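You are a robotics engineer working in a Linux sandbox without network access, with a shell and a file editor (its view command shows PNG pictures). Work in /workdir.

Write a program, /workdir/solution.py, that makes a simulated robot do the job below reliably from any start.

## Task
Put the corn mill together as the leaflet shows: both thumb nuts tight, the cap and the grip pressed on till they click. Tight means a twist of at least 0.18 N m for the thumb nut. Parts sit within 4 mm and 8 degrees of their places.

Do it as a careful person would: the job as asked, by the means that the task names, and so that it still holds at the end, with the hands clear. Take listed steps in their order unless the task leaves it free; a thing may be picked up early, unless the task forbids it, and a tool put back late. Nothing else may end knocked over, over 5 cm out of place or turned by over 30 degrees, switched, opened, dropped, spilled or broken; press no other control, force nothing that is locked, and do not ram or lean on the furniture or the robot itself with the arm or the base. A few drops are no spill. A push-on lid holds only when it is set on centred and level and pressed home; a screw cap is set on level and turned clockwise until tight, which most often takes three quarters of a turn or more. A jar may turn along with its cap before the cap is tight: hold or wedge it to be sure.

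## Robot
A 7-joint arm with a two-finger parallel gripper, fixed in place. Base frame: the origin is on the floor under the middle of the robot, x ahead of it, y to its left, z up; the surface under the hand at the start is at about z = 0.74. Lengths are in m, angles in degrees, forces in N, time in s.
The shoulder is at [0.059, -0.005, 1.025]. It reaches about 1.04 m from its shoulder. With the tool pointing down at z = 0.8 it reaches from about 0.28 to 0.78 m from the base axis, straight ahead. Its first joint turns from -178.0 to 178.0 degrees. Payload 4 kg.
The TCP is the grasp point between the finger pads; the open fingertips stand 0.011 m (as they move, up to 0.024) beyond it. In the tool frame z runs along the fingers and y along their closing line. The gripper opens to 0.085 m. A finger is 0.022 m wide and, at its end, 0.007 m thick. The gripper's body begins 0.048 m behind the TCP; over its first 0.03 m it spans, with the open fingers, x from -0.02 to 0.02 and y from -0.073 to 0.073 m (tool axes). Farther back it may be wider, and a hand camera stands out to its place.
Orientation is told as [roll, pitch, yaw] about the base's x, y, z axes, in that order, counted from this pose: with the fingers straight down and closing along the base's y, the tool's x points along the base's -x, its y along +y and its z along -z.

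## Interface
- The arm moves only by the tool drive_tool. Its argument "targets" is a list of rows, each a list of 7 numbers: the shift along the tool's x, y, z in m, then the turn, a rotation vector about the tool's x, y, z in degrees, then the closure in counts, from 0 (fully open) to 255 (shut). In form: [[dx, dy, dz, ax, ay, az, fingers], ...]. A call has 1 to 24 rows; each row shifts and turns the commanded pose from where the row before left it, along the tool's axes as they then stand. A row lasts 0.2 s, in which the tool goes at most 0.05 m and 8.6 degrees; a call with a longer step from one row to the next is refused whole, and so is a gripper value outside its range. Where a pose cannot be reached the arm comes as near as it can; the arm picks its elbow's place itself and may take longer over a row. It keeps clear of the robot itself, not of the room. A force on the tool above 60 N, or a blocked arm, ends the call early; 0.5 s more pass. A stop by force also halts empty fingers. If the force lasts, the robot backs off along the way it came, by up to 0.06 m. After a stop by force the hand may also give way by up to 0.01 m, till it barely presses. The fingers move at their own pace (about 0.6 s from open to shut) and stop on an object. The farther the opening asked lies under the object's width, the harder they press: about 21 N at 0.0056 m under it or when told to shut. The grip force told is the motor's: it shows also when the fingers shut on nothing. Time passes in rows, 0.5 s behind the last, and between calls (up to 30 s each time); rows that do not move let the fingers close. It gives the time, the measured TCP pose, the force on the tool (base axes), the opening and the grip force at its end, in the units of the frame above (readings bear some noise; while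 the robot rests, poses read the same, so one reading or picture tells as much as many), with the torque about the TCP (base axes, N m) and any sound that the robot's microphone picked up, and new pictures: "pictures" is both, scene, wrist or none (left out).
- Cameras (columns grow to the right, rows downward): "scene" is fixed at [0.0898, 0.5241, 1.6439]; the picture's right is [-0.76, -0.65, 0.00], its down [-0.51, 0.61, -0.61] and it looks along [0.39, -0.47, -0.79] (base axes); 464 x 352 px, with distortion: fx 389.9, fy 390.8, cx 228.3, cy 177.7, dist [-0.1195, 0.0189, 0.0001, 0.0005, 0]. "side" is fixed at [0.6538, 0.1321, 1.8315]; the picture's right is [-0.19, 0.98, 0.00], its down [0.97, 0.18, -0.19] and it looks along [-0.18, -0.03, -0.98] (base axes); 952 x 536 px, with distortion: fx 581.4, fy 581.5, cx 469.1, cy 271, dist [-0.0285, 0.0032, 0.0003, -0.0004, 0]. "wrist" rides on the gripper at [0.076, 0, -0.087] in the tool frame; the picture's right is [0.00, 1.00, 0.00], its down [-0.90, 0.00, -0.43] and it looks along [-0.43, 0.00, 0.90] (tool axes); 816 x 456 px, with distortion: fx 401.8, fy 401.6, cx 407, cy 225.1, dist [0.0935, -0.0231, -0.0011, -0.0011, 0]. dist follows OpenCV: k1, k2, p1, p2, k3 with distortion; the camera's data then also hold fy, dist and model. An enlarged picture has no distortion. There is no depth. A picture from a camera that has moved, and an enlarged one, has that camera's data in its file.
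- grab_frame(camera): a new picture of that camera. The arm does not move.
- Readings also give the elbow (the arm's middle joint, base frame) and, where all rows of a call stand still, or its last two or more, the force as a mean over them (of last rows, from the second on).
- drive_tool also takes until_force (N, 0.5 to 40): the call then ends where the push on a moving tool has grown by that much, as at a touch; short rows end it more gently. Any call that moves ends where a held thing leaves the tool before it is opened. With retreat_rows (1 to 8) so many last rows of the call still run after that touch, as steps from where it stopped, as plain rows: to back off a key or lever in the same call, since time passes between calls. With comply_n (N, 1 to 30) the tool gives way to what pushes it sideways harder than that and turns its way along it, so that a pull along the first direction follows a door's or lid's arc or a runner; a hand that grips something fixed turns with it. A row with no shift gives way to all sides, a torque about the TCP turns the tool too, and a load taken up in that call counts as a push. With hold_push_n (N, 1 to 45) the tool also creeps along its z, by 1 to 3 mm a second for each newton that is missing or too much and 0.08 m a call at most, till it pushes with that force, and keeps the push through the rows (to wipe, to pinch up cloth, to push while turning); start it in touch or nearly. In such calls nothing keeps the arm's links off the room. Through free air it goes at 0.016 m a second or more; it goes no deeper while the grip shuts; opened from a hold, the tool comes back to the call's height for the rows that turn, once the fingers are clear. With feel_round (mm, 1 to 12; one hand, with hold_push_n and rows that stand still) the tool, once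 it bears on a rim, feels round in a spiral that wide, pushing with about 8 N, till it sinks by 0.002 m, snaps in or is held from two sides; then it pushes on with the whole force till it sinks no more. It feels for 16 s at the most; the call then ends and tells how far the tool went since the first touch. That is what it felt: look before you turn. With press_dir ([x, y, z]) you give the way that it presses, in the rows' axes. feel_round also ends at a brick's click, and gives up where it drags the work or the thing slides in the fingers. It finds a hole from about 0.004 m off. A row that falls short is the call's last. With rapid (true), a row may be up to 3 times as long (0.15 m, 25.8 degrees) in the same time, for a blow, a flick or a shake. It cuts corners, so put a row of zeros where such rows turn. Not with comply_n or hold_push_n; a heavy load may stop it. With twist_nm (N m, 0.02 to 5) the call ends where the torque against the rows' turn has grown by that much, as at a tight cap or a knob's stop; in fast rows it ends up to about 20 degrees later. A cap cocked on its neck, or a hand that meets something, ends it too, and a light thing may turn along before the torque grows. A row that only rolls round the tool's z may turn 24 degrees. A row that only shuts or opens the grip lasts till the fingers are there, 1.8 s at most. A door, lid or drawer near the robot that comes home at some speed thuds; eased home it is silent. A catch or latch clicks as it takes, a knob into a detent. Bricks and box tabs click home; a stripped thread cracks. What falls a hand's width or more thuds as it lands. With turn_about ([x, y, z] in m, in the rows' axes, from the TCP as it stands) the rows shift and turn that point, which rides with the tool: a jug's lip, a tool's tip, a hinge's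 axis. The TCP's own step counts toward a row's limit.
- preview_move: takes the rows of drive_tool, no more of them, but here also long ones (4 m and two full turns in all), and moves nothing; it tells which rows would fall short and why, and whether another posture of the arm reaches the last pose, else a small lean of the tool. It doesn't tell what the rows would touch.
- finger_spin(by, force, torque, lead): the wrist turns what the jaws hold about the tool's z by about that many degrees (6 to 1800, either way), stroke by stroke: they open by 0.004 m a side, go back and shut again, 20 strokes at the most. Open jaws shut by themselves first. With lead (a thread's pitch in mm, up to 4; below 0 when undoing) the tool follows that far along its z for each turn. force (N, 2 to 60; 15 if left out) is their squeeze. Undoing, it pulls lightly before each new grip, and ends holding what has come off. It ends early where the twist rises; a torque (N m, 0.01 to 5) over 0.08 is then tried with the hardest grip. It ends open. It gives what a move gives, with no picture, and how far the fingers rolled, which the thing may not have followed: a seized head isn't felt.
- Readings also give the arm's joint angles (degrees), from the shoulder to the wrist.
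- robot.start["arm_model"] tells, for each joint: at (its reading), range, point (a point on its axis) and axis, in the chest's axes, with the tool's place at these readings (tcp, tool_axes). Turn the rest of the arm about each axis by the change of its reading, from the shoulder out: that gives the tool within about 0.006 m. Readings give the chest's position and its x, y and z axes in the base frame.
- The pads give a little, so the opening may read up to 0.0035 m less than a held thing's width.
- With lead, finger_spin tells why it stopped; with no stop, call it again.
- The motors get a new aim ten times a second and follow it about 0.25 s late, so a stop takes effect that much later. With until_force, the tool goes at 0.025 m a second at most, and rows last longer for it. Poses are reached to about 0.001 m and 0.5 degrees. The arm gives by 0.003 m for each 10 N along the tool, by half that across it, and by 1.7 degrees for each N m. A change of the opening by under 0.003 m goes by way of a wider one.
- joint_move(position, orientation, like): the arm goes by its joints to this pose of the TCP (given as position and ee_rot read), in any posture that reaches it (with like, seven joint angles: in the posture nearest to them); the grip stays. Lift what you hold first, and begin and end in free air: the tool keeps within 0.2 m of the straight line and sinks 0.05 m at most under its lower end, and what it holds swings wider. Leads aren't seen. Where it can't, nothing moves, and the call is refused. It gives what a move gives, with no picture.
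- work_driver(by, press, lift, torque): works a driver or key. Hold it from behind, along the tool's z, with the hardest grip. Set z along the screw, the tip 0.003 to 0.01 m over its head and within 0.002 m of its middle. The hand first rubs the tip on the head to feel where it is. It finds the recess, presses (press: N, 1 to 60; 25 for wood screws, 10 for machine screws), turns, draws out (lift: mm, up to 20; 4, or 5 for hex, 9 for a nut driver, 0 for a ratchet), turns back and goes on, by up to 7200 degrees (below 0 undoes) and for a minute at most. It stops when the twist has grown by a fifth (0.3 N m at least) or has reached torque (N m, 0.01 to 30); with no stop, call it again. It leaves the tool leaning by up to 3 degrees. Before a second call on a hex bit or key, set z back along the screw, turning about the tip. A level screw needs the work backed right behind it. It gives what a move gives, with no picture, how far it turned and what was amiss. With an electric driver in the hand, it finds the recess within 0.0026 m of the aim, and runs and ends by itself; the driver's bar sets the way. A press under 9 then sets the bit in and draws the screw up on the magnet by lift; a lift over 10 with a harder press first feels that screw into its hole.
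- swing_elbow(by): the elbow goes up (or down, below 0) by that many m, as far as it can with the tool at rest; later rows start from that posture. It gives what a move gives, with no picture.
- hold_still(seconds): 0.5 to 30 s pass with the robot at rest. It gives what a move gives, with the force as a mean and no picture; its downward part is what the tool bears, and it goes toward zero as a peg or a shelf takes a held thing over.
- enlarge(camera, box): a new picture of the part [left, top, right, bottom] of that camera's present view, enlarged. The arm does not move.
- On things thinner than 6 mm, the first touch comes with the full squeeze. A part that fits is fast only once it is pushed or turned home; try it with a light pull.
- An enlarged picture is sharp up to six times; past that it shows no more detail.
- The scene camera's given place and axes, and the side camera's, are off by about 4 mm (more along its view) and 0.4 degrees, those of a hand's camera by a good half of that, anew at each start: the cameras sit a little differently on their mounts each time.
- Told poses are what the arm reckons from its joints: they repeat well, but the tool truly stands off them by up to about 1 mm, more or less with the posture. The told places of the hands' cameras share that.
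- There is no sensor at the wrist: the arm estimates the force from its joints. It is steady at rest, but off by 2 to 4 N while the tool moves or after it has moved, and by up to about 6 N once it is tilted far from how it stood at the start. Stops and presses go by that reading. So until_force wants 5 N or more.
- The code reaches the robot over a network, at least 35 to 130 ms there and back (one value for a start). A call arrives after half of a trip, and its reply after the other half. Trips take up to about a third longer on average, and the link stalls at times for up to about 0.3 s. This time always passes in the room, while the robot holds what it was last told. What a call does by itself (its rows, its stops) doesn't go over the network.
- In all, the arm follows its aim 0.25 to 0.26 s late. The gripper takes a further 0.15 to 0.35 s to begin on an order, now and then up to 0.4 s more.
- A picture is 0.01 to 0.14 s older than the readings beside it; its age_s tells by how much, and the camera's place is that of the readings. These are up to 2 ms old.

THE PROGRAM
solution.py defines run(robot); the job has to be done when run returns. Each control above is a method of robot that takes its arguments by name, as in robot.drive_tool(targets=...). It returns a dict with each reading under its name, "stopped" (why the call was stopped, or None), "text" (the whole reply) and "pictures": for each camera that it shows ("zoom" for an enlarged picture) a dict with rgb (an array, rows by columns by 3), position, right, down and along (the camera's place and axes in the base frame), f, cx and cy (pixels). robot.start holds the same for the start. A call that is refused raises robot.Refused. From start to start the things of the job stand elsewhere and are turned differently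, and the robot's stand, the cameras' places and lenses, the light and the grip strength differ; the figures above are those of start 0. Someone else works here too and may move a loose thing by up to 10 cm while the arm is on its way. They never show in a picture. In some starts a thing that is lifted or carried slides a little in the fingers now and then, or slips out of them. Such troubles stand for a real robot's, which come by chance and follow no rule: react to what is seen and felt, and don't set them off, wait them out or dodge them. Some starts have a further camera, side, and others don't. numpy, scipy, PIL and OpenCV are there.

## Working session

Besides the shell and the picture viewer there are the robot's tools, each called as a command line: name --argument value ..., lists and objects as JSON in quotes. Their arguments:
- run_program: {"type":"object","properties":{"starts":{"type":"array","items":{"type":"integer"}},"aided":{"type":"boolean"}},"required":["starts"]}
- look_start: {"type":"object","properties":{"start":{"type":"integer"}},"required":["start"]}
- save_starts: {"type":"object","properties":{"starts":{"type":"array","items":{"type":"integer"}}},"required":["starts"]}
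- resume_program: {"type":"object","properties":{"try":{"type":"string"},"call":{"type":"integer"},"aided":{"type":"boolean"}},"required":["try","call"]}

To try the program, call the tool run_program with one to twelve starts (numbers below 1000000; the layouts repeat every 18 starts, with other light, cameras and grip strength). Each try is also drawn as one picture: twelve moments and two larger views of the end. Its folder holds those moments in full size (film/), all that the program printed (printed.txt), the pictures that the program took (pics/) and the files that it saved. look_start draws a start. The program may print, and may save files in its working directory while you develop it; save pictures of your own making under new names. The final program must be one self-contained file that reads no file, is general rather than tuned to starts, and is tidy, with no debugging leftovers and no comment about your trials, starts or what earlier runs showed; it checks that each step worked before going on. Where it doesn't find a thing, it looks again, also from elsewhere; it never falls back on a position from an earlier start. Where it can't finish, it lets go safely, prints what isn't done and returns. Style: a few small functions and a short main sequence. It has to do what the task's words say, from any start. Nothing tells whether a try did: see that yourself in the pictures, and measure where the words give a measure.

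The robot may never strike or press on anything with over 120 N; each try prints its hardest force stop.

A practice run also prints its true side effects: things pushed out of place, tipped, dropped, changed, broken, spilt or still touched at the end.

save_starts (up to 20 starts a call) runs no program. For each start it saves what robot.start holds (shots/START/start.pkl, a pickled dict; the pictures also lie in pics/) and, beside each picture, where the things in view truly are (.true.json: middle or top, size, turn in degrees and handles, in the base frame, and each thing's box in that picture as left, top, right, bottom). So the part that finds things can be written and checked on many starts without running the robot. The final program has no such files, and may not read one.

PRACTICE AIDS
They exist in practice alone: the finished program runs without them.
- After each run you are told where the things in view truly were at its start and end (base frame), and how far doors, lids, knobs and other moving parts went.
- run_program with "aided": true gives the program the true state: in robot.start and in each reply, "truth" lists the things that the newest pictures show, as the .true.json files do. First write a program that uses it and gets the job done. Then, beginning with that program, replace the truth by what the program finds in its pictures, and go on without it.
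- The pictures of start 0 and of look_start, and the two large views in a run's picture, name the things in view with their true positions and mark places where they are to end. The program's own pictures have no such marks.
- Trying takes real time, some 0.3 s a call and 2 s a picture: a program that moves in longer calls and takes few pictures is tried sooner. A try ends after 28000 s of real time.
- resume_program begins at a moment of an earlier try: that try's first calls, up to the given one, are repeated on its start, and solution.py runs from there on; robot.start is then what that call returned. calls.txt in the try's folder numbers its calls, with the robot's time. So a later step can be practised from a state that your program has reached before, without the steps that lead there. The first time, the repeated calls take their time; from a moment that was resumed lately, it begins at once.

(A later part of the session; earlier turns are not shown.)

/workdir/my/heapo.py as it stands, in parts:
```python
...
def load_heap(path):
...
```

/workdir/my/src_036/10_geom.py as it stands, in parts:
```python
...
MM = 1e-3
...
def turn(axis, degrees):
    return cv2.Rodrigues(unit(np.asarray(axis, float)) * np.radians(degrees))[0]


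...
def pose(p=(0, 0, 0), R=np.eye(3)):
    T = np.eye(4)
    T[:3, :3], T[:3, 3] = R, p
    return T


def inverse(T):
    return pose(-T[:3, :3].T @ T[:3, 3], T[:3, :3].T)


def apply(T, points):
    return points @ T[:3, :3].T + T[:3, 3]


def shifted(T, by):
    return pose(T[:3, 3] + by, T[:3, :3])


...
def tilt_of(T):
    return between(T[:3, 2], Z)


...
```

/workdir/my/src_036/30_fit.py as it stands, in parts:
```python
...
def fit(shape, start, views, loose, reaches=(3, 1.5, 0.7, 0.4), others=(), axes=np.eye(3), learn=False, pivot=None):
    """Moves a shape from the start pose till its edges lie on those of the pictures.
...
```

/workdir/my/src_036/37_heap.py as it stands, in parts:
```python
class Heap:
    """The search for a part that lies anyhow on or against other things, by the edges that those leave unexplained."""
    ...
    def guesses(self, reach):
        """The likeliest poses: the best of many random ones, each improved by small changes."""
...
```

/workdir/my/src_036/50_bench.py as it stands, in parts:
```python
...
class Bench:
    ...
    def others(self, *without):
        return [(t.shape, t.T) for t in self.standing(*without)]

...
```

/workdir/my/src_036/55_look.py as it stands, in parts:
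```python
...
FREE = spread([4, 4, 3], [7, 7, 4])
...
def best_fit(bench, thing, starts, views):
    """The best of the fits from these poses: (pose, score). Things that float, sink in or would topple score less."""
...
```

View /workdir/my/m.png

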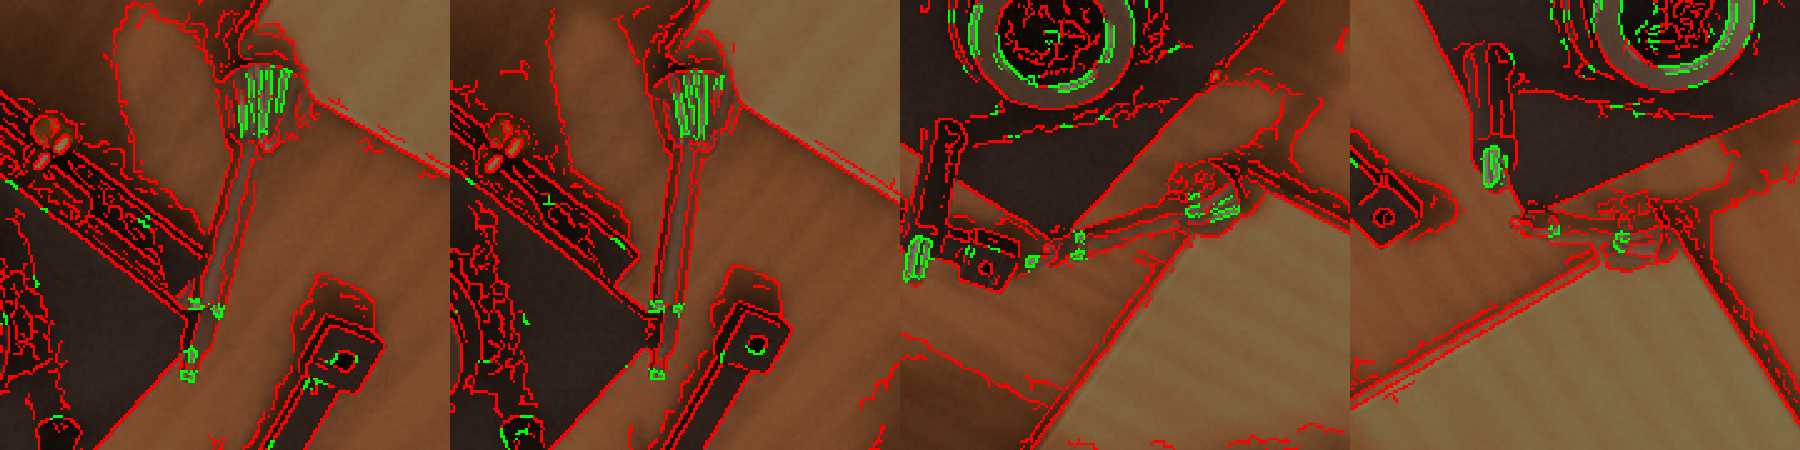

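```bash
cd /workdir; sed -n 26,128p src/35_search.py; ls runs/*/heap*.pkl | grep -v 028_start150; grep -h -A3 "rummage spindle" runs/026_start113/log.txt runs/026_start115/log.txt runs/027_start130/log.txt | cut -c1-100 | head -60
```

```text
@functools.cache
def solid_hull(solid):
    return Shape([solid]).hull


@functools.cache
def stencil(thing, rest):
    """How a resting thing shows from above: edge points, their tangents, points on it and points around it."""
    T, shape = thing.resting(thing.rests[rest], np.zeros(3), 0), thing.shape
    eyes = apply(inverse(T), np.array([(0, 0, 1), (0.3, 0, 1), (-0.3, 0, 1), (0, 0.3, 1), (0, -0.3, 1)]))
    rows = np.vstack([shape.outline(eye) for eye in eyes])
    rows = rows[apply(T, rows[:, :3])[:, 2] < 0.13]
    rows = rows[np.argsort(np.arctan2(*apply(T, rows[:, :3])[:, :2].T))]
    rows = rows[np.searchsorted(np.cumsum(rows[:, 13]), (np.arange(50) + 0.5) / 50 * rows[:, 13].sum())]
    tops = apply(T, shape.cloud[~shape.hides(shape.cloud, eyes[0])])
    tops, luck = tops[tops[:, 2] < 0.13], np.random.default_rng(0)
    around = luck.choice(tops, 600) + unit(luck.normal(size=(600, 3)) * [1, 1, 0]) * 9 * MM
    around = around[shape.distance(apply(inverse(T), around)) > 6 * MM]
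    around = around[~shape.hides(apply(inverse(T), around), eyes[0])]
    return apply(T, rows[:, :3]), rows[:, 3:6] @ T[:3, :3].T, luck.choice(tops, 25), luck.choice(around, 25)


class Survey:
    """The edges and tints that pictures from above agree on, on a grid of level layers over the table."""
    CELL, LAYER, CORNER, SIZE, RIM = 4 * MM, 6 * MM, np.array([-0.2, -1.0]), (310, 470), 30000

    def __init__(self, views):
        self.views, self.layers = views, {}
        self.spots = np.indices(self.SIZE).reshape(2, -1).T * self.CELL + self.CORNER
        self.maps = [self.features(view) for view in views]
        for view, features in zip(views, self.maps):
            features[cover_mask(view, view.covers)] = features[[0, -1]] = features[:, [0, -1]] = 0

    def features(self, view):
        """Per pixel, from 0 to 50: edges that run in eight directions, any edge, the tints, and a one."""
        pixels = np.indices(view.size, np.float32).T
        normals = [unit(view.T[:3, :2].T @ turn(Z, 22.5 * k) @ Y).astype(np.float32) for k in range(8)]
        edges = [edge_strength(view, pixels, normal, 0.8, 0.06)[1] for normal in normals]
        edges = [cv2.blur(cv2.dilate(e, np.ones((3, 3))), (3, 3)) for e in [*edges, np.max(edges, 0) ** 2]]
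        tints = [tint_share(cv2.blur(view.rgb, (2, 2)), tint) for tint in TINTS]
        return np.dstack([np.uint8(50 * m) for m in edges + tints] + [np.ones(pixels.shape[:2], np.uint8)])

    def cover(self, covers):
        """From now on leaves out what these posed shapes hide."""
        if covers:
            self.layers = {}
            for view, features in zip(self.views, self.maps):
                features[cover_mask(view, covers)] = 0

    def layer(self, index):
        """For each spot of a layer, the mean features of the pixels that show it."""
        if index not in self.layers:
            total = np.zeros((len(self.spots), 16), np.float32)
            for view, features in zip(self.views, self.maps):
                pixels, _ = view.project(np.c_[self.spots, np.full(len(self.spots), TABLE + index * self.LAYER)])
                column, row = np.clip(np.rint(pixels), 0, view.size - 1).astype(int).T
                total += features[row, column]
            mean = np.uint8(total[:, :15] / (10 * total[:, 15:] + 1) + 0.5)
            self.layers[index] = np.pad(mean.T, ((0, 0), (self.RIM, self.RIM))).copy()
        return self.layers[index]

    def napkin(self):
        """The shape and pose of a mound that takes in the checked napkin, or two Nones."""
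        layer = self.layer(4)[:, self.RIM:-self.RIM].reshape(-1, *self.SIZE).astype(np.float32) / 5
        edges, red = (cv2.blur(layer[k], (9, 9)) for k in (8, 9 + list(TINTS).index("red")))
        checked = cv2.morphologyEx(np.uint8((edges > 0.4) & (red > 0.08)), cv2.MORPH_OPEN, np.ones((13, 13)))
        count, labels, stats, _ = cv2.connectedComponentsWithStats(checked)
        if count > 1:
            spots = self.spots[labels.ravel() == 1 + stats[1:, cv2.CC_STAT_AREA].argmax()]
            r = np.sqrt(len(spots) / np.pi) * self.CELL / MM
            return Shape([Lathe([(0, 0), (r, 0), (r, 20), (r - 15, 42), (0, 42)])]), pose([*spots.mean(0), TABLE])
        return None, None

    def total(self, points, channels):
        """For each spot, the sum of the channels at these offsets from it."""
        total = np.zeros(len(self.spots), np.uint8)
        starts = np.rint(points[:, :2] / self.CELL).astype(int) @ [self.SIZE[1], 1] + self.RIM
        for index, channel, start in zip(np.rint(points[:, 2] / self.LAYER).astype(int), channels, starts):
            total += self.layer(index)[channel, start:start + len(total)]
        return total.astype(np.int16)

    def proposals(self, thing, rest, level, count):
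        """The likeliest poses of a thing that rests in this way on a level: (score, pose)."""
        edges, tangents, tops, around = stencil(thing, rest)
        period = thing.period if abs(thing.rests[rest][2, 2]) > 0.99 else 360
        yaws = np.linspace(0, period, int(np.radians(period) * thing.shape.radius / (7 * MM)) + 1, endpoint=False)
        tint, best = [9 + list(TINTS).index(thing.tint)] * 25, np.zeros(len(self.spots), np.int32)
        for i, yaw in enumerate(yaws):
            T = pose((level - TABLE) * Z, turn(Z, yaw))
            runs = np.where(np.abs(tangents[:, 2]) > 0.9, 8, np.rint((heading(tangents.T) + yaw) / 22.5) % 8)
            score = 3 * self.total(apply(T, edges), runs.astype(int))
            if thing.tint != "wood":
                score += 3 * self.total(apply(T, tops), tint) - 3 * self.total(apply(T, around), tint)
            np.maximum(best, score.astype(np.int32) * 256 + i, out=best)
        grid = best.reshape(self.SIZE).astype(np.float32)
        peaks = np.flatnonzero((grid == cv2.dilate(grid, np.ones((7, 7)))) & (grid > 256 * 250))
        return [(best[k] // 256 / 750, thing.resting(turn(Z, yaws[best[k] % 256]) @ thing.rests[rest],
                                                     np.r_[self.spots[k], 0], level))
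                for k in peaks[np.argsort(-best[peaks])[:count]]]


runs/022_start86/heap369.pkl
runs/025_start109/heap433.pkl
runs/025_start125/heap354.pkl
runs/026_start109/heap1421.pkl
runs/026_start113/heap1152.pkl
runs/026_start113/heap1210.pkl
runs/026_start113/heap1277.pkl
runs/026_start113/heap1328.pkl
runs/026_start113/heap1385.pkl
runs/026_start113/heap1448.pkl
runs/026_start113/heap353.pkl
runs/026_start113/heap416.pkl
runs/026_start113/heap493.pkl
runs/026_start115/heap1222.pkl
runs/026_start115/heap458.pkl
runs/026_start115/heap551.pkl
runs/026_start115/heap853.pkl
runs/026_start120/heap319.pkl
runs/026_start125/heap1191.pkl
runs/026_start125/heap724.pkl
runs/027_start130/heap365.pkl
runs/027_start130/heap407.pkl
runs/027_start130/heap522.pkl
runs/027_start130/heap565.pkl
runs/027_start130/heap740.pkl
runs/027_start130/heap826.pkl
runs/027_start140/heap750.pkl
runs/039_start244/heap637.pkl
runs/039_start244/heap738.pkl
runs/039_start244/heap818.pkl
[353] rummage spindle 0.19 at [ 0. -5. -0.] tilt 0
[416] rummage spindle 0.17 at [-1. -5. -0.] tilt 0
[460] inspect spindle: spindle 0.30 at [ 0.988 -0.052  0.759] tilt 98
[493] rummage spindle 0.23 at [ 1. -6. -0.] tilt 0
[506] inspect spindle: spindle 0.57 at [0.681 0.098 0.833] tilt 54
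[517] pick spindle cost 1.9 lean -12 seen 0.43/0.57 [ 2.8 -1.9  0. ]
[530]  hold 0.58 0.58 w 12.1 [-0.8 -0.4 -0.1] [-0.4  1.3  0.1]
--
[458] rummage spindle 0.21 at [ -0.  -2. 104.] tilt 1
[507] inspect spindle: spindle 0.27 at [ 0.495 -0.562  0.758] tilt 97
[527] inspect spindle: spindle 0.27 at [ 0.78  -0.314  0.761] tilt 90
[551] rummage spindle 0.46 at [-27. -54.  82.] tilt 0
[567] inspect spindle: spindle 0.57 at [ 0.603 -0.167  0.822] tilt 0
[571] pick spindle cost 0.3 lean 0 seen 0.60/0.57 [-0.2  0.2 -0. ]
[589]  hold 0.63 0.63 w 11.9 [-0.6 -0.1 -0.3] [ 0.   0.3 -0. ]
--
[365] rummage spindle 0.32 at [ -2.   1. 107.] tilt 4
[385] inspect spindle: spindle 0.27 at [0.658 0.06  0.828] tilt 10
[407] rummage spindle 0.26 at [ -1.  -1. 104.] tilt 5
[426] inspect spindle: spindle 0.28 at [0.655 0.06  0.84 ] tilt 9
[475] inspect spindle: spindle 0.24 at [ 0.485 -0.076  0.759] tilt 97
[503] inspect spindle: spindle 0.20 at [ 0.862 -0.185  0.758] tilt 97
[522] rummage spindle 0.49 at [ -2.   1. 107.] tilt 4
[540] inspect spindle: spindle 0.28 at [0.658 0.061 0.827] tilt 10
[565] rummage spindle 0.26 at [ -1.  -1. 103.] tilt 5
[582] inspect spindle: spindle 0.28 at [0.656 0.06  0.838] tilt 8
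[628] inspect spindle: spindle 0.49 at [0.723 0.192 0.758] tilt 97
[655] pick spindle cost 8.8 lean 0 seen 0.56/0.49 [ 0.8  0.  -0.2]
--
[740] rummage spindle 0.18 at [ -1.  -1. 105.] tilt 2
[791] inspect spindle: spindle 0.19 at [ 0.484 -0.077  0.758] tilt 97
[826] rummage spindle 0.19 at [ -1.  -0. 105.] tilt 1
[875] inspect spindle: spindle 0.43 at [0.723 0.192 0.758] tilt 97
[910] pick spindle cost 8.7 lean 0 seen 0.44/0.43 [-1. -0. -0.]
[918] TROUBLE the arm was stopped: stopped in row 3: the held thing left the tool; the commanded pos
```

```bash
cd /workdir; cat > my/heapt.py <<'EOF'
import sys; variant=sys.argv[1]; sel=sys.argv[2:]; sys.argv=sys.argv[:1]
exec(open('/workdir/my/heapo.py').read())
fs=[f for f in sorted(glob.glob('runs/*/heap*.pkl')) if '028_' not in f and not ('026_start113' in f and len(os.path.basename(f))>11)]
if sel: fs=[f for f in fs if any(s in f for s in sel)]
if variant=='B':
    tint_share=lambda rgb,t: np.ones(rgb.shape[:2],np.float32)
for f in fs:
    b,p,middle,views=load_heap(f); t=time.process_time()
    home=b.mill.T@p.home; p.T=None
    starts=Heap(p,middle,views,b.others(p)).guesses(0.15)
    T,sc=best_fit(b,p,starts+[shifted(home,h*MM*Z) for h in (0,6,17)],views)
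    print(f[5:-4],p.name,f'{sc:.2f}',((inverse(b.mill.T)@T)[:3,3]/MM).round(),f'tilt {tilt_of(T):.0f} {time.process_time()-t:.0f}s',flush=True)
EOF
export OMP_NUM_THREADS=1 OPENBLAS_NUM_THREADS=1; python3 my/heapt.py A > my/o1.txt 2>&1 & python3 my/heapt.py B > my/o2.txt 2>&1; wait; paste <(cut -c1-72 my/o1.txt) <(cut -d' ' -f3- my/o2.txt) | column -t -s$'\t'
```

```text
bash: column: command not found
```

```bash
cd /workdir; paste -d'|' <(awk '{printf "%-75s\n",$0}' my/o1.txt) <(cut -d' ' -f3- my/o2.txt)
```

```text
022_start86/heap369 ring 0.71 [ 0.  0. 82.] tilt 1 10s                     |0.71 [ 0.  0. 82.] tilt 1 10s
025_start109/heap433 hopper 0.65 [  2. -20. 143.] tilt 104 12s             |0.65 [  2. -20. 144.] tilt 104 12s
025_start125/heap354 ring 0.90 [-1. -0. 81.] tilt 0 10s                    |0.90 [-1. -0. 81.] tilt 0 10s
026_start109/heap1421 cap 0.40 [ 18.  -6. 207.] tilt 71 8s                 |0.41 [ 18.  -6. 207.] tilt 71 8s
026_start113/heap353 spindle 0.19 [ 0. -5. -0.] tilt 0 11s                 |0.19 [ 0. -5. -0.] tilt 0 11s
026_start113/heap416 spindle 0.17 [-1. -5. -0.] tilt 0 10s                 |0.17 [-1. -5. -0.] tilt 0 11s
026_start113/heap493 spindle 0.23 [ 1. -6. -0.] tilt 0 10s                 |0.23 [ 1. -6. -0.] tilt 0 11s
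026_start115/heap1222 nut 0.75 [ 55. -16.  80.] tilt 17 10s                |0.11 [ 69.  -1. 162.] tilt 9 9s
026_start115/heap458 spindle 0.21 [ -0.  -2. 104.] tilt 1 11s              |0.21 [ -0.  -2. 104.] tilt 1 11s
026_start115/heap551 spindle 0.48 [-27. -54.  82.] tilt 0 11s              |0.48 [-27. -54.  82.] tilt 0 11s
026_start115/heap853 nut 0.65 [-68.  -0. 168.] tilt 3 8s                   |0.65 [-68.  -0. 168.] tilt 3 9s
026_start120/heap319 spindle 0.43 [ -9.   3. 113.] tilt 89 10s             |0.42 [ -9.   3. 113.] tilt 89 11s
026_start125/heap1191 nut 0.70 [ 55.  -5. 163.] tilt 17 9s                 |0.24 [ 68.  -1. 146.] tilt 5 8s
026_start125/heap724 nut 0.68 [-59. -41.  82.] tilt 7 9s                   |0.68 [-60. -40.  82.] tilt 9 9s
027_start130/heap365 spindle 0.32 [ -2.   1. 107.] tilt 4 9s               |0.32 [ -2.   1. 107.] tilt 4 10s
027_start130/heap407 spindle 0.26 [ -1.  -1. 104.] tilt 5 11s              |0.26 [ -1.  -1. 104.] tilt 5 10s
027_start130/heap522 spindle 0.49 [ -2.   1. 107.] tilt 4 11s              |0.49 [ -2.   1. 107.] tilt 4 10s
027_start130/heap565 spindle 0.26 [ -1.  -1. 103.] tilt 5 10s              |0.26 [ -1.  -1. 103.] tilt 5 10s
027_start130/heap740 spindle 0.18 [ -1.  -1. 105.] tilt 2 11s              |0.18 [ -1.  -1. 105.] tilt 2 10s
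027_start130/heap826 spindle 0.19 [ -1.  -0. 105.] tilt 1 10s              |0.19 [ -1.  -0. 105.] tilt 1 10s
027_start140/heap750 hopper 0.63 [  9. 143.  27.] tilt 56 13s              |0.63 [  9. 143.  27.] tilt 56 12s
039_start244/heap637 spindle 0.15 [  3.  -1. 103.] tilt 2 11s              |0.57 [ -55. -137.   11.] tilt 44 11s
039_start244/heap738 spindle 0.10 [-2.  1.  1.] tilt 0 11s                 |0.54 [ -56. -137.   11.] tilt 44 11s
039_start244/heap818 spindle 0.12 [-2.  1.  1.] tilt 0 10s                 |0.53 [ -56. -137.   11.] tilt 44 11s
```

```bash
cd /workdir; cat > /tmp/a.py <<'EOF'
exec(open('/workdir/my/heapo.py').read())
rows=[]
for f in ('026_start113/heap353','026_start115/heap458','027_start130/heap365','027_start130/heap740'):
    b,p,middle,views=load_heap(f'runs/{f}.pkl'); print(f,middle.round(3),b.mill.middle.round(3))
    rows.append(np.hstack([cv2.resize(v.rgb[:,:,::-1],(480,267),interpolation=cv2.INTER_AREA) for v in views]))
cv2.imwrite('my/m.png',np.vstack(rows))
EOF
python3 /tmp/a.py
```

```text
026_start113/heap353 [0.68  0.089 0.82 ] [0.68  0.089 0.826]
026_start115/heap458 [ 0.656 -0.195  0.82 ] [ 0.656 -0.195  0.825]
027_start130/heap365 [0.73  0.208 0.82 ] [0.658 0.06  0.825]
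027_start130/heap740 [0.658 0.06  0.82 ] [0.658 0.06  0.825]
```

View /workdir/my/m.png

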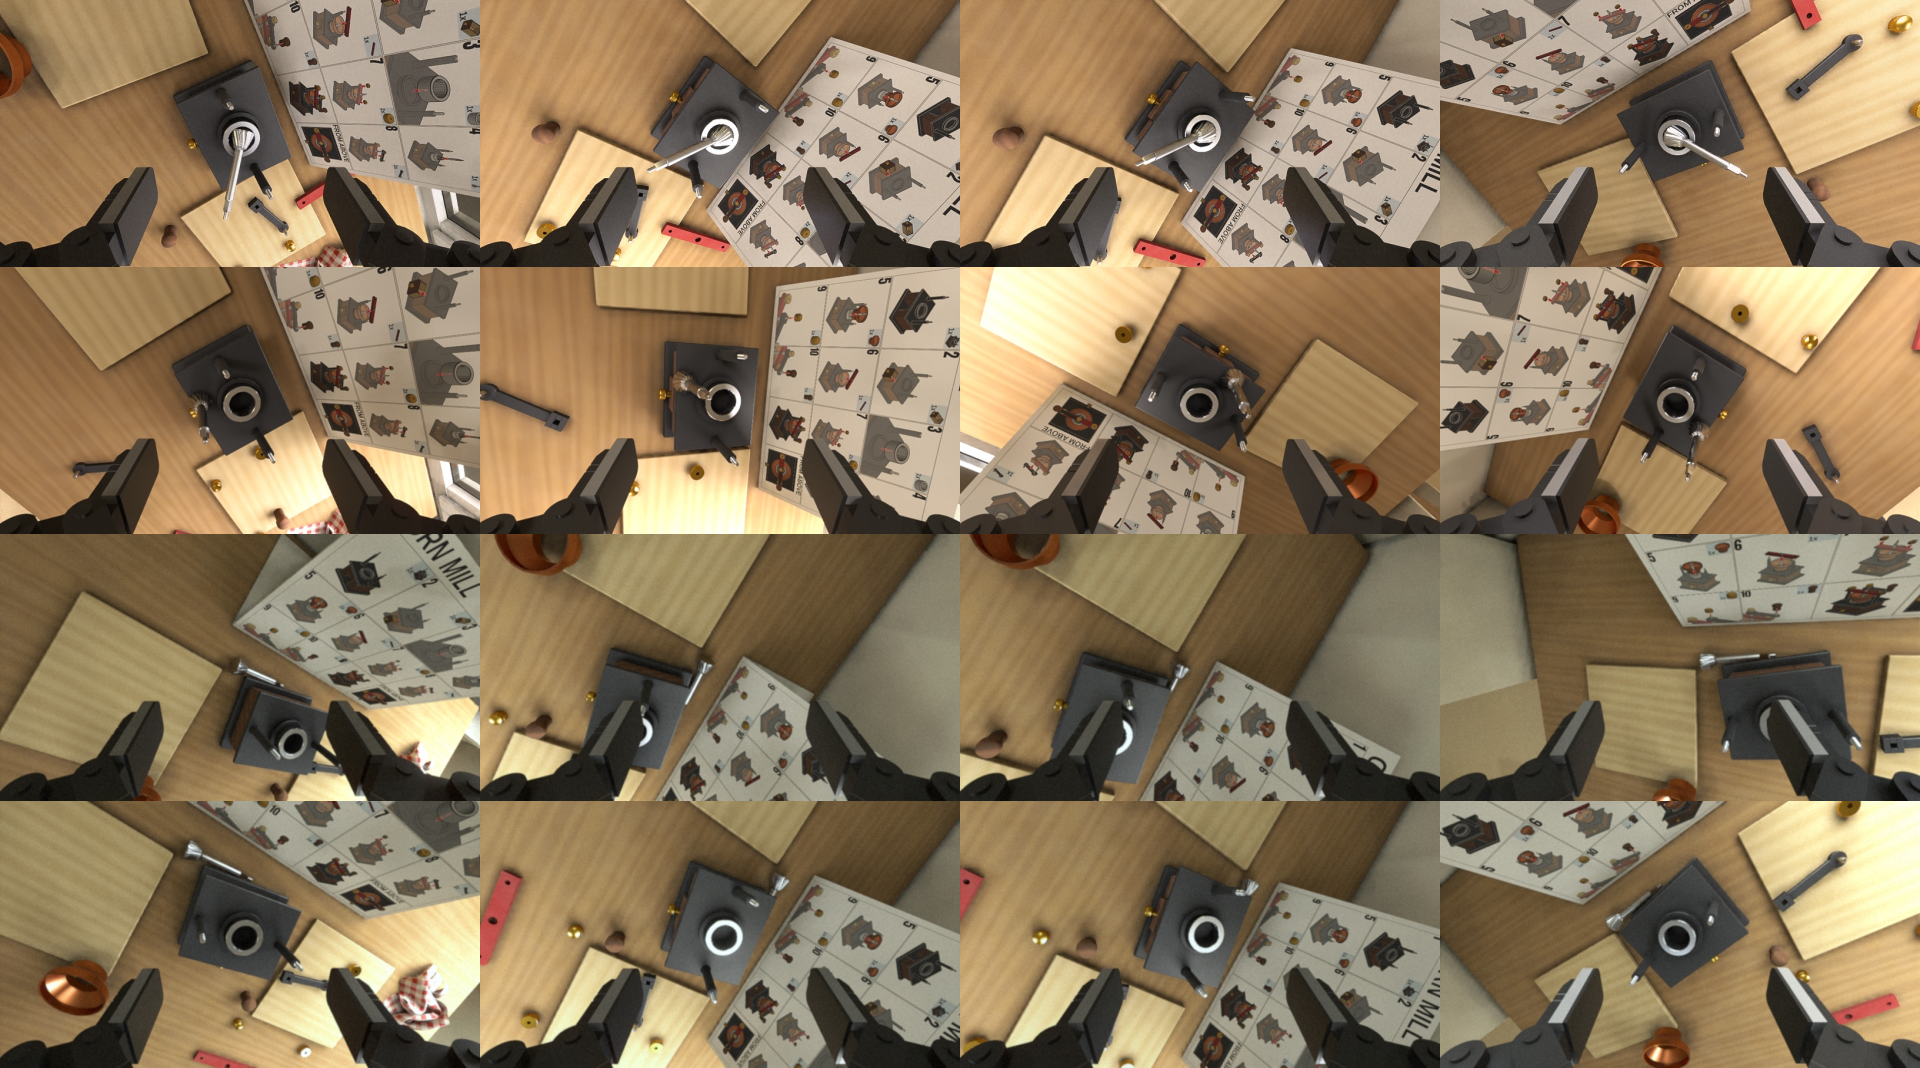

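```bash
cd /workdir; cat > /tmp/a.py <<'EOF'
exec(open('/workdir/my/heapo.py').read())
cases={'022_start86/heap369':('m',[0,0,82],0),'025_start109/heap433':('m',[2,-20,144],104),'025_start125/heap354':('m',[-1,0,81],0),
'026_start109/heap1421':('m',[18,-6,207],71),'026_start115/heap1222':('m',[55,-16,80],17),'026_start115/heap853':('m',[-68,0,168],3),
'026_start125/heap1191':('m',[55,-5,163],17),'026_start125/heap724':('m',[-60,-41,82],6),'027_start140/heap750':('m',[9,143,27],56),
'026_start120/heap319':('m',[-9,3,113],89)}
for k in (353,416,493): cases[f'026_start113/heap{k}']=('w',[681,98,833],54)
for k in (458,551): cases[f'026_start115/heap{k}']=('m',[-27,-54,82],0)
for k in (365,407,522,565,740,826): cases[f'027_start130/heap{k}']=('w',[723,192,758],97)
for k in (637,738,818): cases[f'039_start244/heap{k}']=('w',[515.5,44.5,750.8],44)
out={}
for f,(fr,pos,tilt) in cases.items():
    b,p,middle,views=load_heap(f'runs/{f}.pkl'); p.T=None
    pos=np.array(pos)*MM
    if fr=='m': pos=apply(b.mill.T,pos)
    c=[fit(p.shape,pose(pos,turn(Z,az)@turn(Y,tilt)),views,FREE,(4,2,1,.5),b.others(p,*b.boards)) for az in range(0,360,15 if tilt>10 else 180)]
    T,sc=max(c,key=lambda c:c[1]); out[f]=T
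    print(f,p.name,f'{sc:.2f} bf {best_fit(b,p,[T],views)[1]:.2f}',((T[:3,3]-pos)/MM).round(),round(tilt_of(T)),((apply(T,p.shape.middle)-middle)/MM).round(),flush=True)
pickle.dump(out,open('my/heaptrue.pkl','wb'))
EOF
python3 /tmp/a.py; sed -n 95,242p src/10_geom.py
```

```text
022_start86/heap369 ring 0.71 bf 0.71 [ 0. -0. -0.] 1 [ 0. -0. 14.]
025_start109/heap433 hopper 0.66 bf 0.65 [-0. -0. -0.] 104 [-14. -42.  56.]
025_start125/heap354 ring 0.91 bf 0.90 [-0. -0. -0.] 0 [-0.  1. 14.]
026_start109/heap1421 cap 0.45 bf 0.46 [ 4.  0. -1.] 68 [ 14.  -6. 129.]
026_start115/heap1222 nut 0.76 bf 0.75 [ 0.  0. -0.] 17 [-19. -54.   7.]
026_start115/heap853 nut 0.66 bf 0.65 [-0. -0.  0.] 2 [ 2. 68. 96.]
026_start125/heap1191 nut 0.70 bf 0.70 [ 0. -0. -0.] 15 [ -3. -53.  91.]
026_start125/heap724 nut 0.68 bf 0.68 [-0. -0. -0.] 4 [-44.  58.   9.]
027_start140/heap750 hopper 0.63 bf 0.63 [ 0.  0. -0.] 56 [  49. -154.  -39.]
026_start120/heap319 spindle 0.54 bf 0.42 [-0. -0. -0.] 89 [-51. -18.  33.]
026_start113/heap353 spindle 0.48 bf 0.39 [ 4. -3.  9.] 64 [-36. -32.  50.]
026_start113/heap416 spindle 0.50 bf 0.41 [ 4. -3.  9.] 64 [-36. -32.  49.]
026_start113/heap493 spindle 0.43 bf 0.39 [ 4. -2.  9.] 64 [-36. -32.  49.]
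026_start115/heap458 spindle 0.47 bf 0.47 [-0.  0. -0.] 0 [-53.  28.  64.]
026_start115/heap551 spindle 0.49 bf 0.49 [ 0. -0. -0.] 0 [-53.  28.  64.]
027_start130/heap365 spindle 0.40 bf 0.38 [-1.  1. -2.] 98 [ -7. -77. -73.]
027_start130/heap407 spindle 0.39 bf 0.41 [ 2. -1. -3.] 90 [ 67.  68. -65.]
027_start130/heap522 spindle 0.43 bf 0.41 [-1.  1. -3.] 97 [ -6. -77. -72.]
027_start130/heap565 spindle 0.40 bf 0.41 [ 2. -1. -3.] 89 [ 66.  68. -64.]
027_start130/heap740 spindle 0.40 bf 0.37 [ 1. -0. -2.] 92 [ 67.  69. -66.]
027_start130/heap826 spindle 0.38 bf 0.33 [ 1. -0. -3.] 91 [ 67.  69. -66.]
039_start244/heap637 spindle 0.54 bf 0.57 [-0.  0. -0.] 44 [ 80.  86. -24.]
039_start244/heap738 spindle 0.52 bf 0.54 [ 0.  0. -1.] 44 [ 81.  86. -25.]
039_start244/heap818 spindle 0.51 bf 0.53 [ 0.  0. -1.] 44 [ 81.  85. -24.]
        r, (z0, z1) = self.outline[:, 0].max(), (self.outline[:, 1].min(), self.outline[:, 1].max())
        corners = apply(self.T, np.array(list(itertools.product((-r, r), (-r, r), (z0, z1)))))
        self.low, self.high = corners.min(0), corners.max(0)

    def distance(self, points):
        local = apply(inverse(self.T), points)
        r, z = np.hypot(local[..., 0], local[..., 1]), local[..., 2]
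        square, inside = np.full(r.shape, np.inf), np.zeros(r.shape, bool)
        for (r0, z0), (r1, z1) in zip(self.outline, np.roll(self.outline, -1, 0)):
            if r0 or r1:
                t = np.clip(((r - r0) * (r1 - r0) + (z - z0) * (z1 - z0)) / ((r1 - r0) ** 2 + (z1 - z0) ** 2), 0, 1)
                square = np.minimum(square, (r - r0 - t * (r1 - r0)) ** 2 + (z - z0 - t * (z1 - z0)) ** 2)
                if z0 != z1:
                    inside ^= ((z0 > z) != (z1 > z)) & (r < r0 + (z - z0) * (r1 - r0) / (z1 - z0))
        return np.sqrt(square) * np.where(inside, -1, 1)

    def edges(self, gap):
        along = np.roll(self.outline, -1, 0) - self.outline
        normals, rows = unit(along[:, ::-1] * [1, -1]), []

        def spun(v, a):
            return np.stack([v[0] * np.cos(a), v[0] * np.sin(a), v[1] + 0 * a], 1)

        for i, (corner, step) in enumerate(zip(self.outline, along)):
            if corner[0]:
                count = max(12, int(2 * np.pi * corner[0] / gap))
                a = np.arange(count) * 2 * np.pi / count
                rows.append(np.c_[spun(corner, a), spun((1, 0), a + np.pi / 2), spun(normals[i - 1], a),
                                  spun(normals[i], a), np.full(count, normals[i - 1] @ normals[i] < 0.76),
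                                  np.full(count, 2 * np.pi * corner[0] / count)])
            if abs(normals[i, 0]) > 0.05 and corner[0] + abs(step[0]):
                count, a = int(np.linalg.norm(step) / gap + 0.73) or 1, np.radians(np.arange(0, 360, 9))
                for s in (np.arange(count) + 0.5) / count:
                    rows.append(np.c_[spun(corner + s * step, a), spun(unit(step), a),
                                      spun(normals[i], a - np.radians(4.5)), spun(normals[i], a + np.radians(4.5)),
                                      0 * a, 0 * a + np.linalg.norm(step) / count])
        rows = np.vstack(rows)
        rows[:, :12] = (rows[:, :12].reshape(-1, 4, 3) @ self.T[:3, :3].T).reshape(-1, 12)
        rows[:, :3] += self.T[:3, 3]
        return rows


class Link:
    """A bar with round ends that runs from a to b in the y-z plane."""

    def __init__(self, a, b, radius, half_width):
        self.a, self.b, self.radius, self.half = np.array(a) * MM, np.array(b) * MM, radius * MM, half_width * MM
        self.low = np.r_[-self.half, np.minimum(self.a, self.b) - self.radius]
        self.high = np.r_[self.half, np.maximum(self.a, self.b) + self.radius]

    def distance(self, points):
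        off, run = points[..., 1:] - self.a, self.b - self.a
        flat = np.linalg.norm(off - np.clip(off @ run / (run @ run), 0, 1)[..., None] * run, axis=-1) - self.radius
        side = np.abs(points[..., 0]) - self.half
        return np.hypot(np.maximum(flat, 0), np.maximum(side, 0)) + np.minimum(np.maximum(flat, side), 0)


def rod(radius, z0, z1, **place):
    return Lathe([(0, z0), (radius, z0), (radius, z1), (0, z1)], **place)


def tube(inner, outer, z0, z1):
    return Lathe([(inner, z0), (outer, z0), (outer, z1), (inner, z1)])


def hole(radius, x, z, side):
    """The edge rows of a round hole in a face that looks up (side 1) or down (side -1)."""
    a = np.radians(np.arange(0, 360, 20))
    c, s, o = np.cos(a), np.sin(a), np.zeros(len(a))
    return np.c_[(x + radius * c) * MM, radius * s * MM, o + z * MM, -s, c, o, o, o, o + side, o, o, o + side,
                 o + 1, o + 2 * np.pi * radius * MM / len(a)]


def seam(start, end, normal):
    """The edge rows of a straight mark on a face."""
    start, end = np.array(start) * MM, np.array(end) * MM
    count = int(np.linalg.norm(end - start) / (1.5 * MM) + 0.73)
    return np.array([[*(start + s * (end - start)), *unit(end - start), *normal, *normal, 1,
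                      np.linalg.norm(end - start) / count] for s in (np.arange(count) + 0.5) / count])


class Shape:
    """A union of solids, with samples of the edges that can show in a picture."""

    def __init__(self, solids, marks=(), gap=1.5):
        self.solids, self.marks, self.gap = solids, list(marks), gap * MM
        self.low = np.min([s.low for s in solids], 0)
        self.high = np.max([s.high for s in solids], 0)
        self.middle, self.radius = (self.low + self.high) / 2, np.linalg.norm(self.high - self.low) / 2

    def distance(self, points):
        return np.min([s.distance(points) for s in self.solids], 0)

    def edges(self):
        rows = np.vstack([s.edges(self.gap) for s in self.solids])
        free = [self.distance(rows[:, :3] + 0.4 * MM * rows[:, k:k + 3]) > 0.2 * MM for k in (6, 9)]
        return np.vstack([rows[free[0] & free[1]], *self.marks])

    def cloud(self):
        """Points spread over the surface."""
        parts = []
        for solid in self.solids:
            step = np.clip(np.linalg.norm(solid.high - solid.low) / 25, 2.5 * MM, 7 * MM)
            ranges = [np.linspace(a, b, int((b - a) / step) + 2) for a, b in zip(solid.low, solid.high)]
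            points = np.stack(np.meshgrid(*ranges), -1).reshape(-1, 3)
            points = points[np.abs(solid.distance(points)) < 0.6 * step]
            slope = np.stack([solid.distance(points + e) - solid.distance(points - e) for e in np.eye(3) * 1e-5], 1)
            parts.append(points - solid.distance(points)[:, None] * unit(slope))
        points = np.vstack(parts)
        return points[self.distance(points) > -0.5 * MM]

    def gap_to(self, points, limit):
        """The least distance to any of the points (in this shape's frame), up to the limit."""
        points = points[((points > self.low - limit) & (points < self.high + limit)).all(1)]
        for solid in self.solids:
            near = points[((points > solid.low - max(limit, 0)) & (points < solid.high + max(limit, 0))).all(1)]
            if len(near):
                limit = min(limit, solid.distance(near).min())
        return limit

    def hull(self):
        return self.cloud[ConvexHull(self.cloud).vertices]

    def hides(self, points, eye):
        """Which of the points (in this shape's frame) lie behind the shape as seen from the eye."""
        ray = unit(eye - points)
        t0, t1 = (self.low - points) / (ray + 1e-12), (self.high - points) / (ray + 1e-12)
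        at = np.maximum(np.minimum(t0, t1).max(1), 0.8 * MM)
        end = np.minimum(np.maximum(t0, t1).min(1), np.linalg.norm(eye - points, axis=1) - 30 * MM)
        hidden, live = np.zeros(len(points), bool), np.flatnonzero(at < end)
        while len(live):
            steps = np.minimum(at[live, None] + np.arange(8) * 1.5 * MM, end[live, None])
            d = self.distance(points[live, None] + steps[..., None] * ray[live, None])
            hidden[live] = d.min(1) < -0.15 * MM
            at[live] += 12 * MM + np.maximum(d[:, -1] - 1.5 * MM, 0)
            live = live[~hidden[live] & (at[live] < end[live])]
        return hidden

    def outline(self, eye):
        """The edge rows that show from an eye given in this shape's frame."""
        rows = self.edges
        ray = unit(eye - rows[:, :3])
        a, b = (ray * rows[:, 6:9]).sum(1), (ray * rows[:, 9:12]).sum(1)
        rows = rows[((a > 0) != (b > 0)) | ((rows[:, 12] > 0) & (np.maximum(a, b) > 0))]
        return rows[~self.hides(rows[:, :3], eye)]
```

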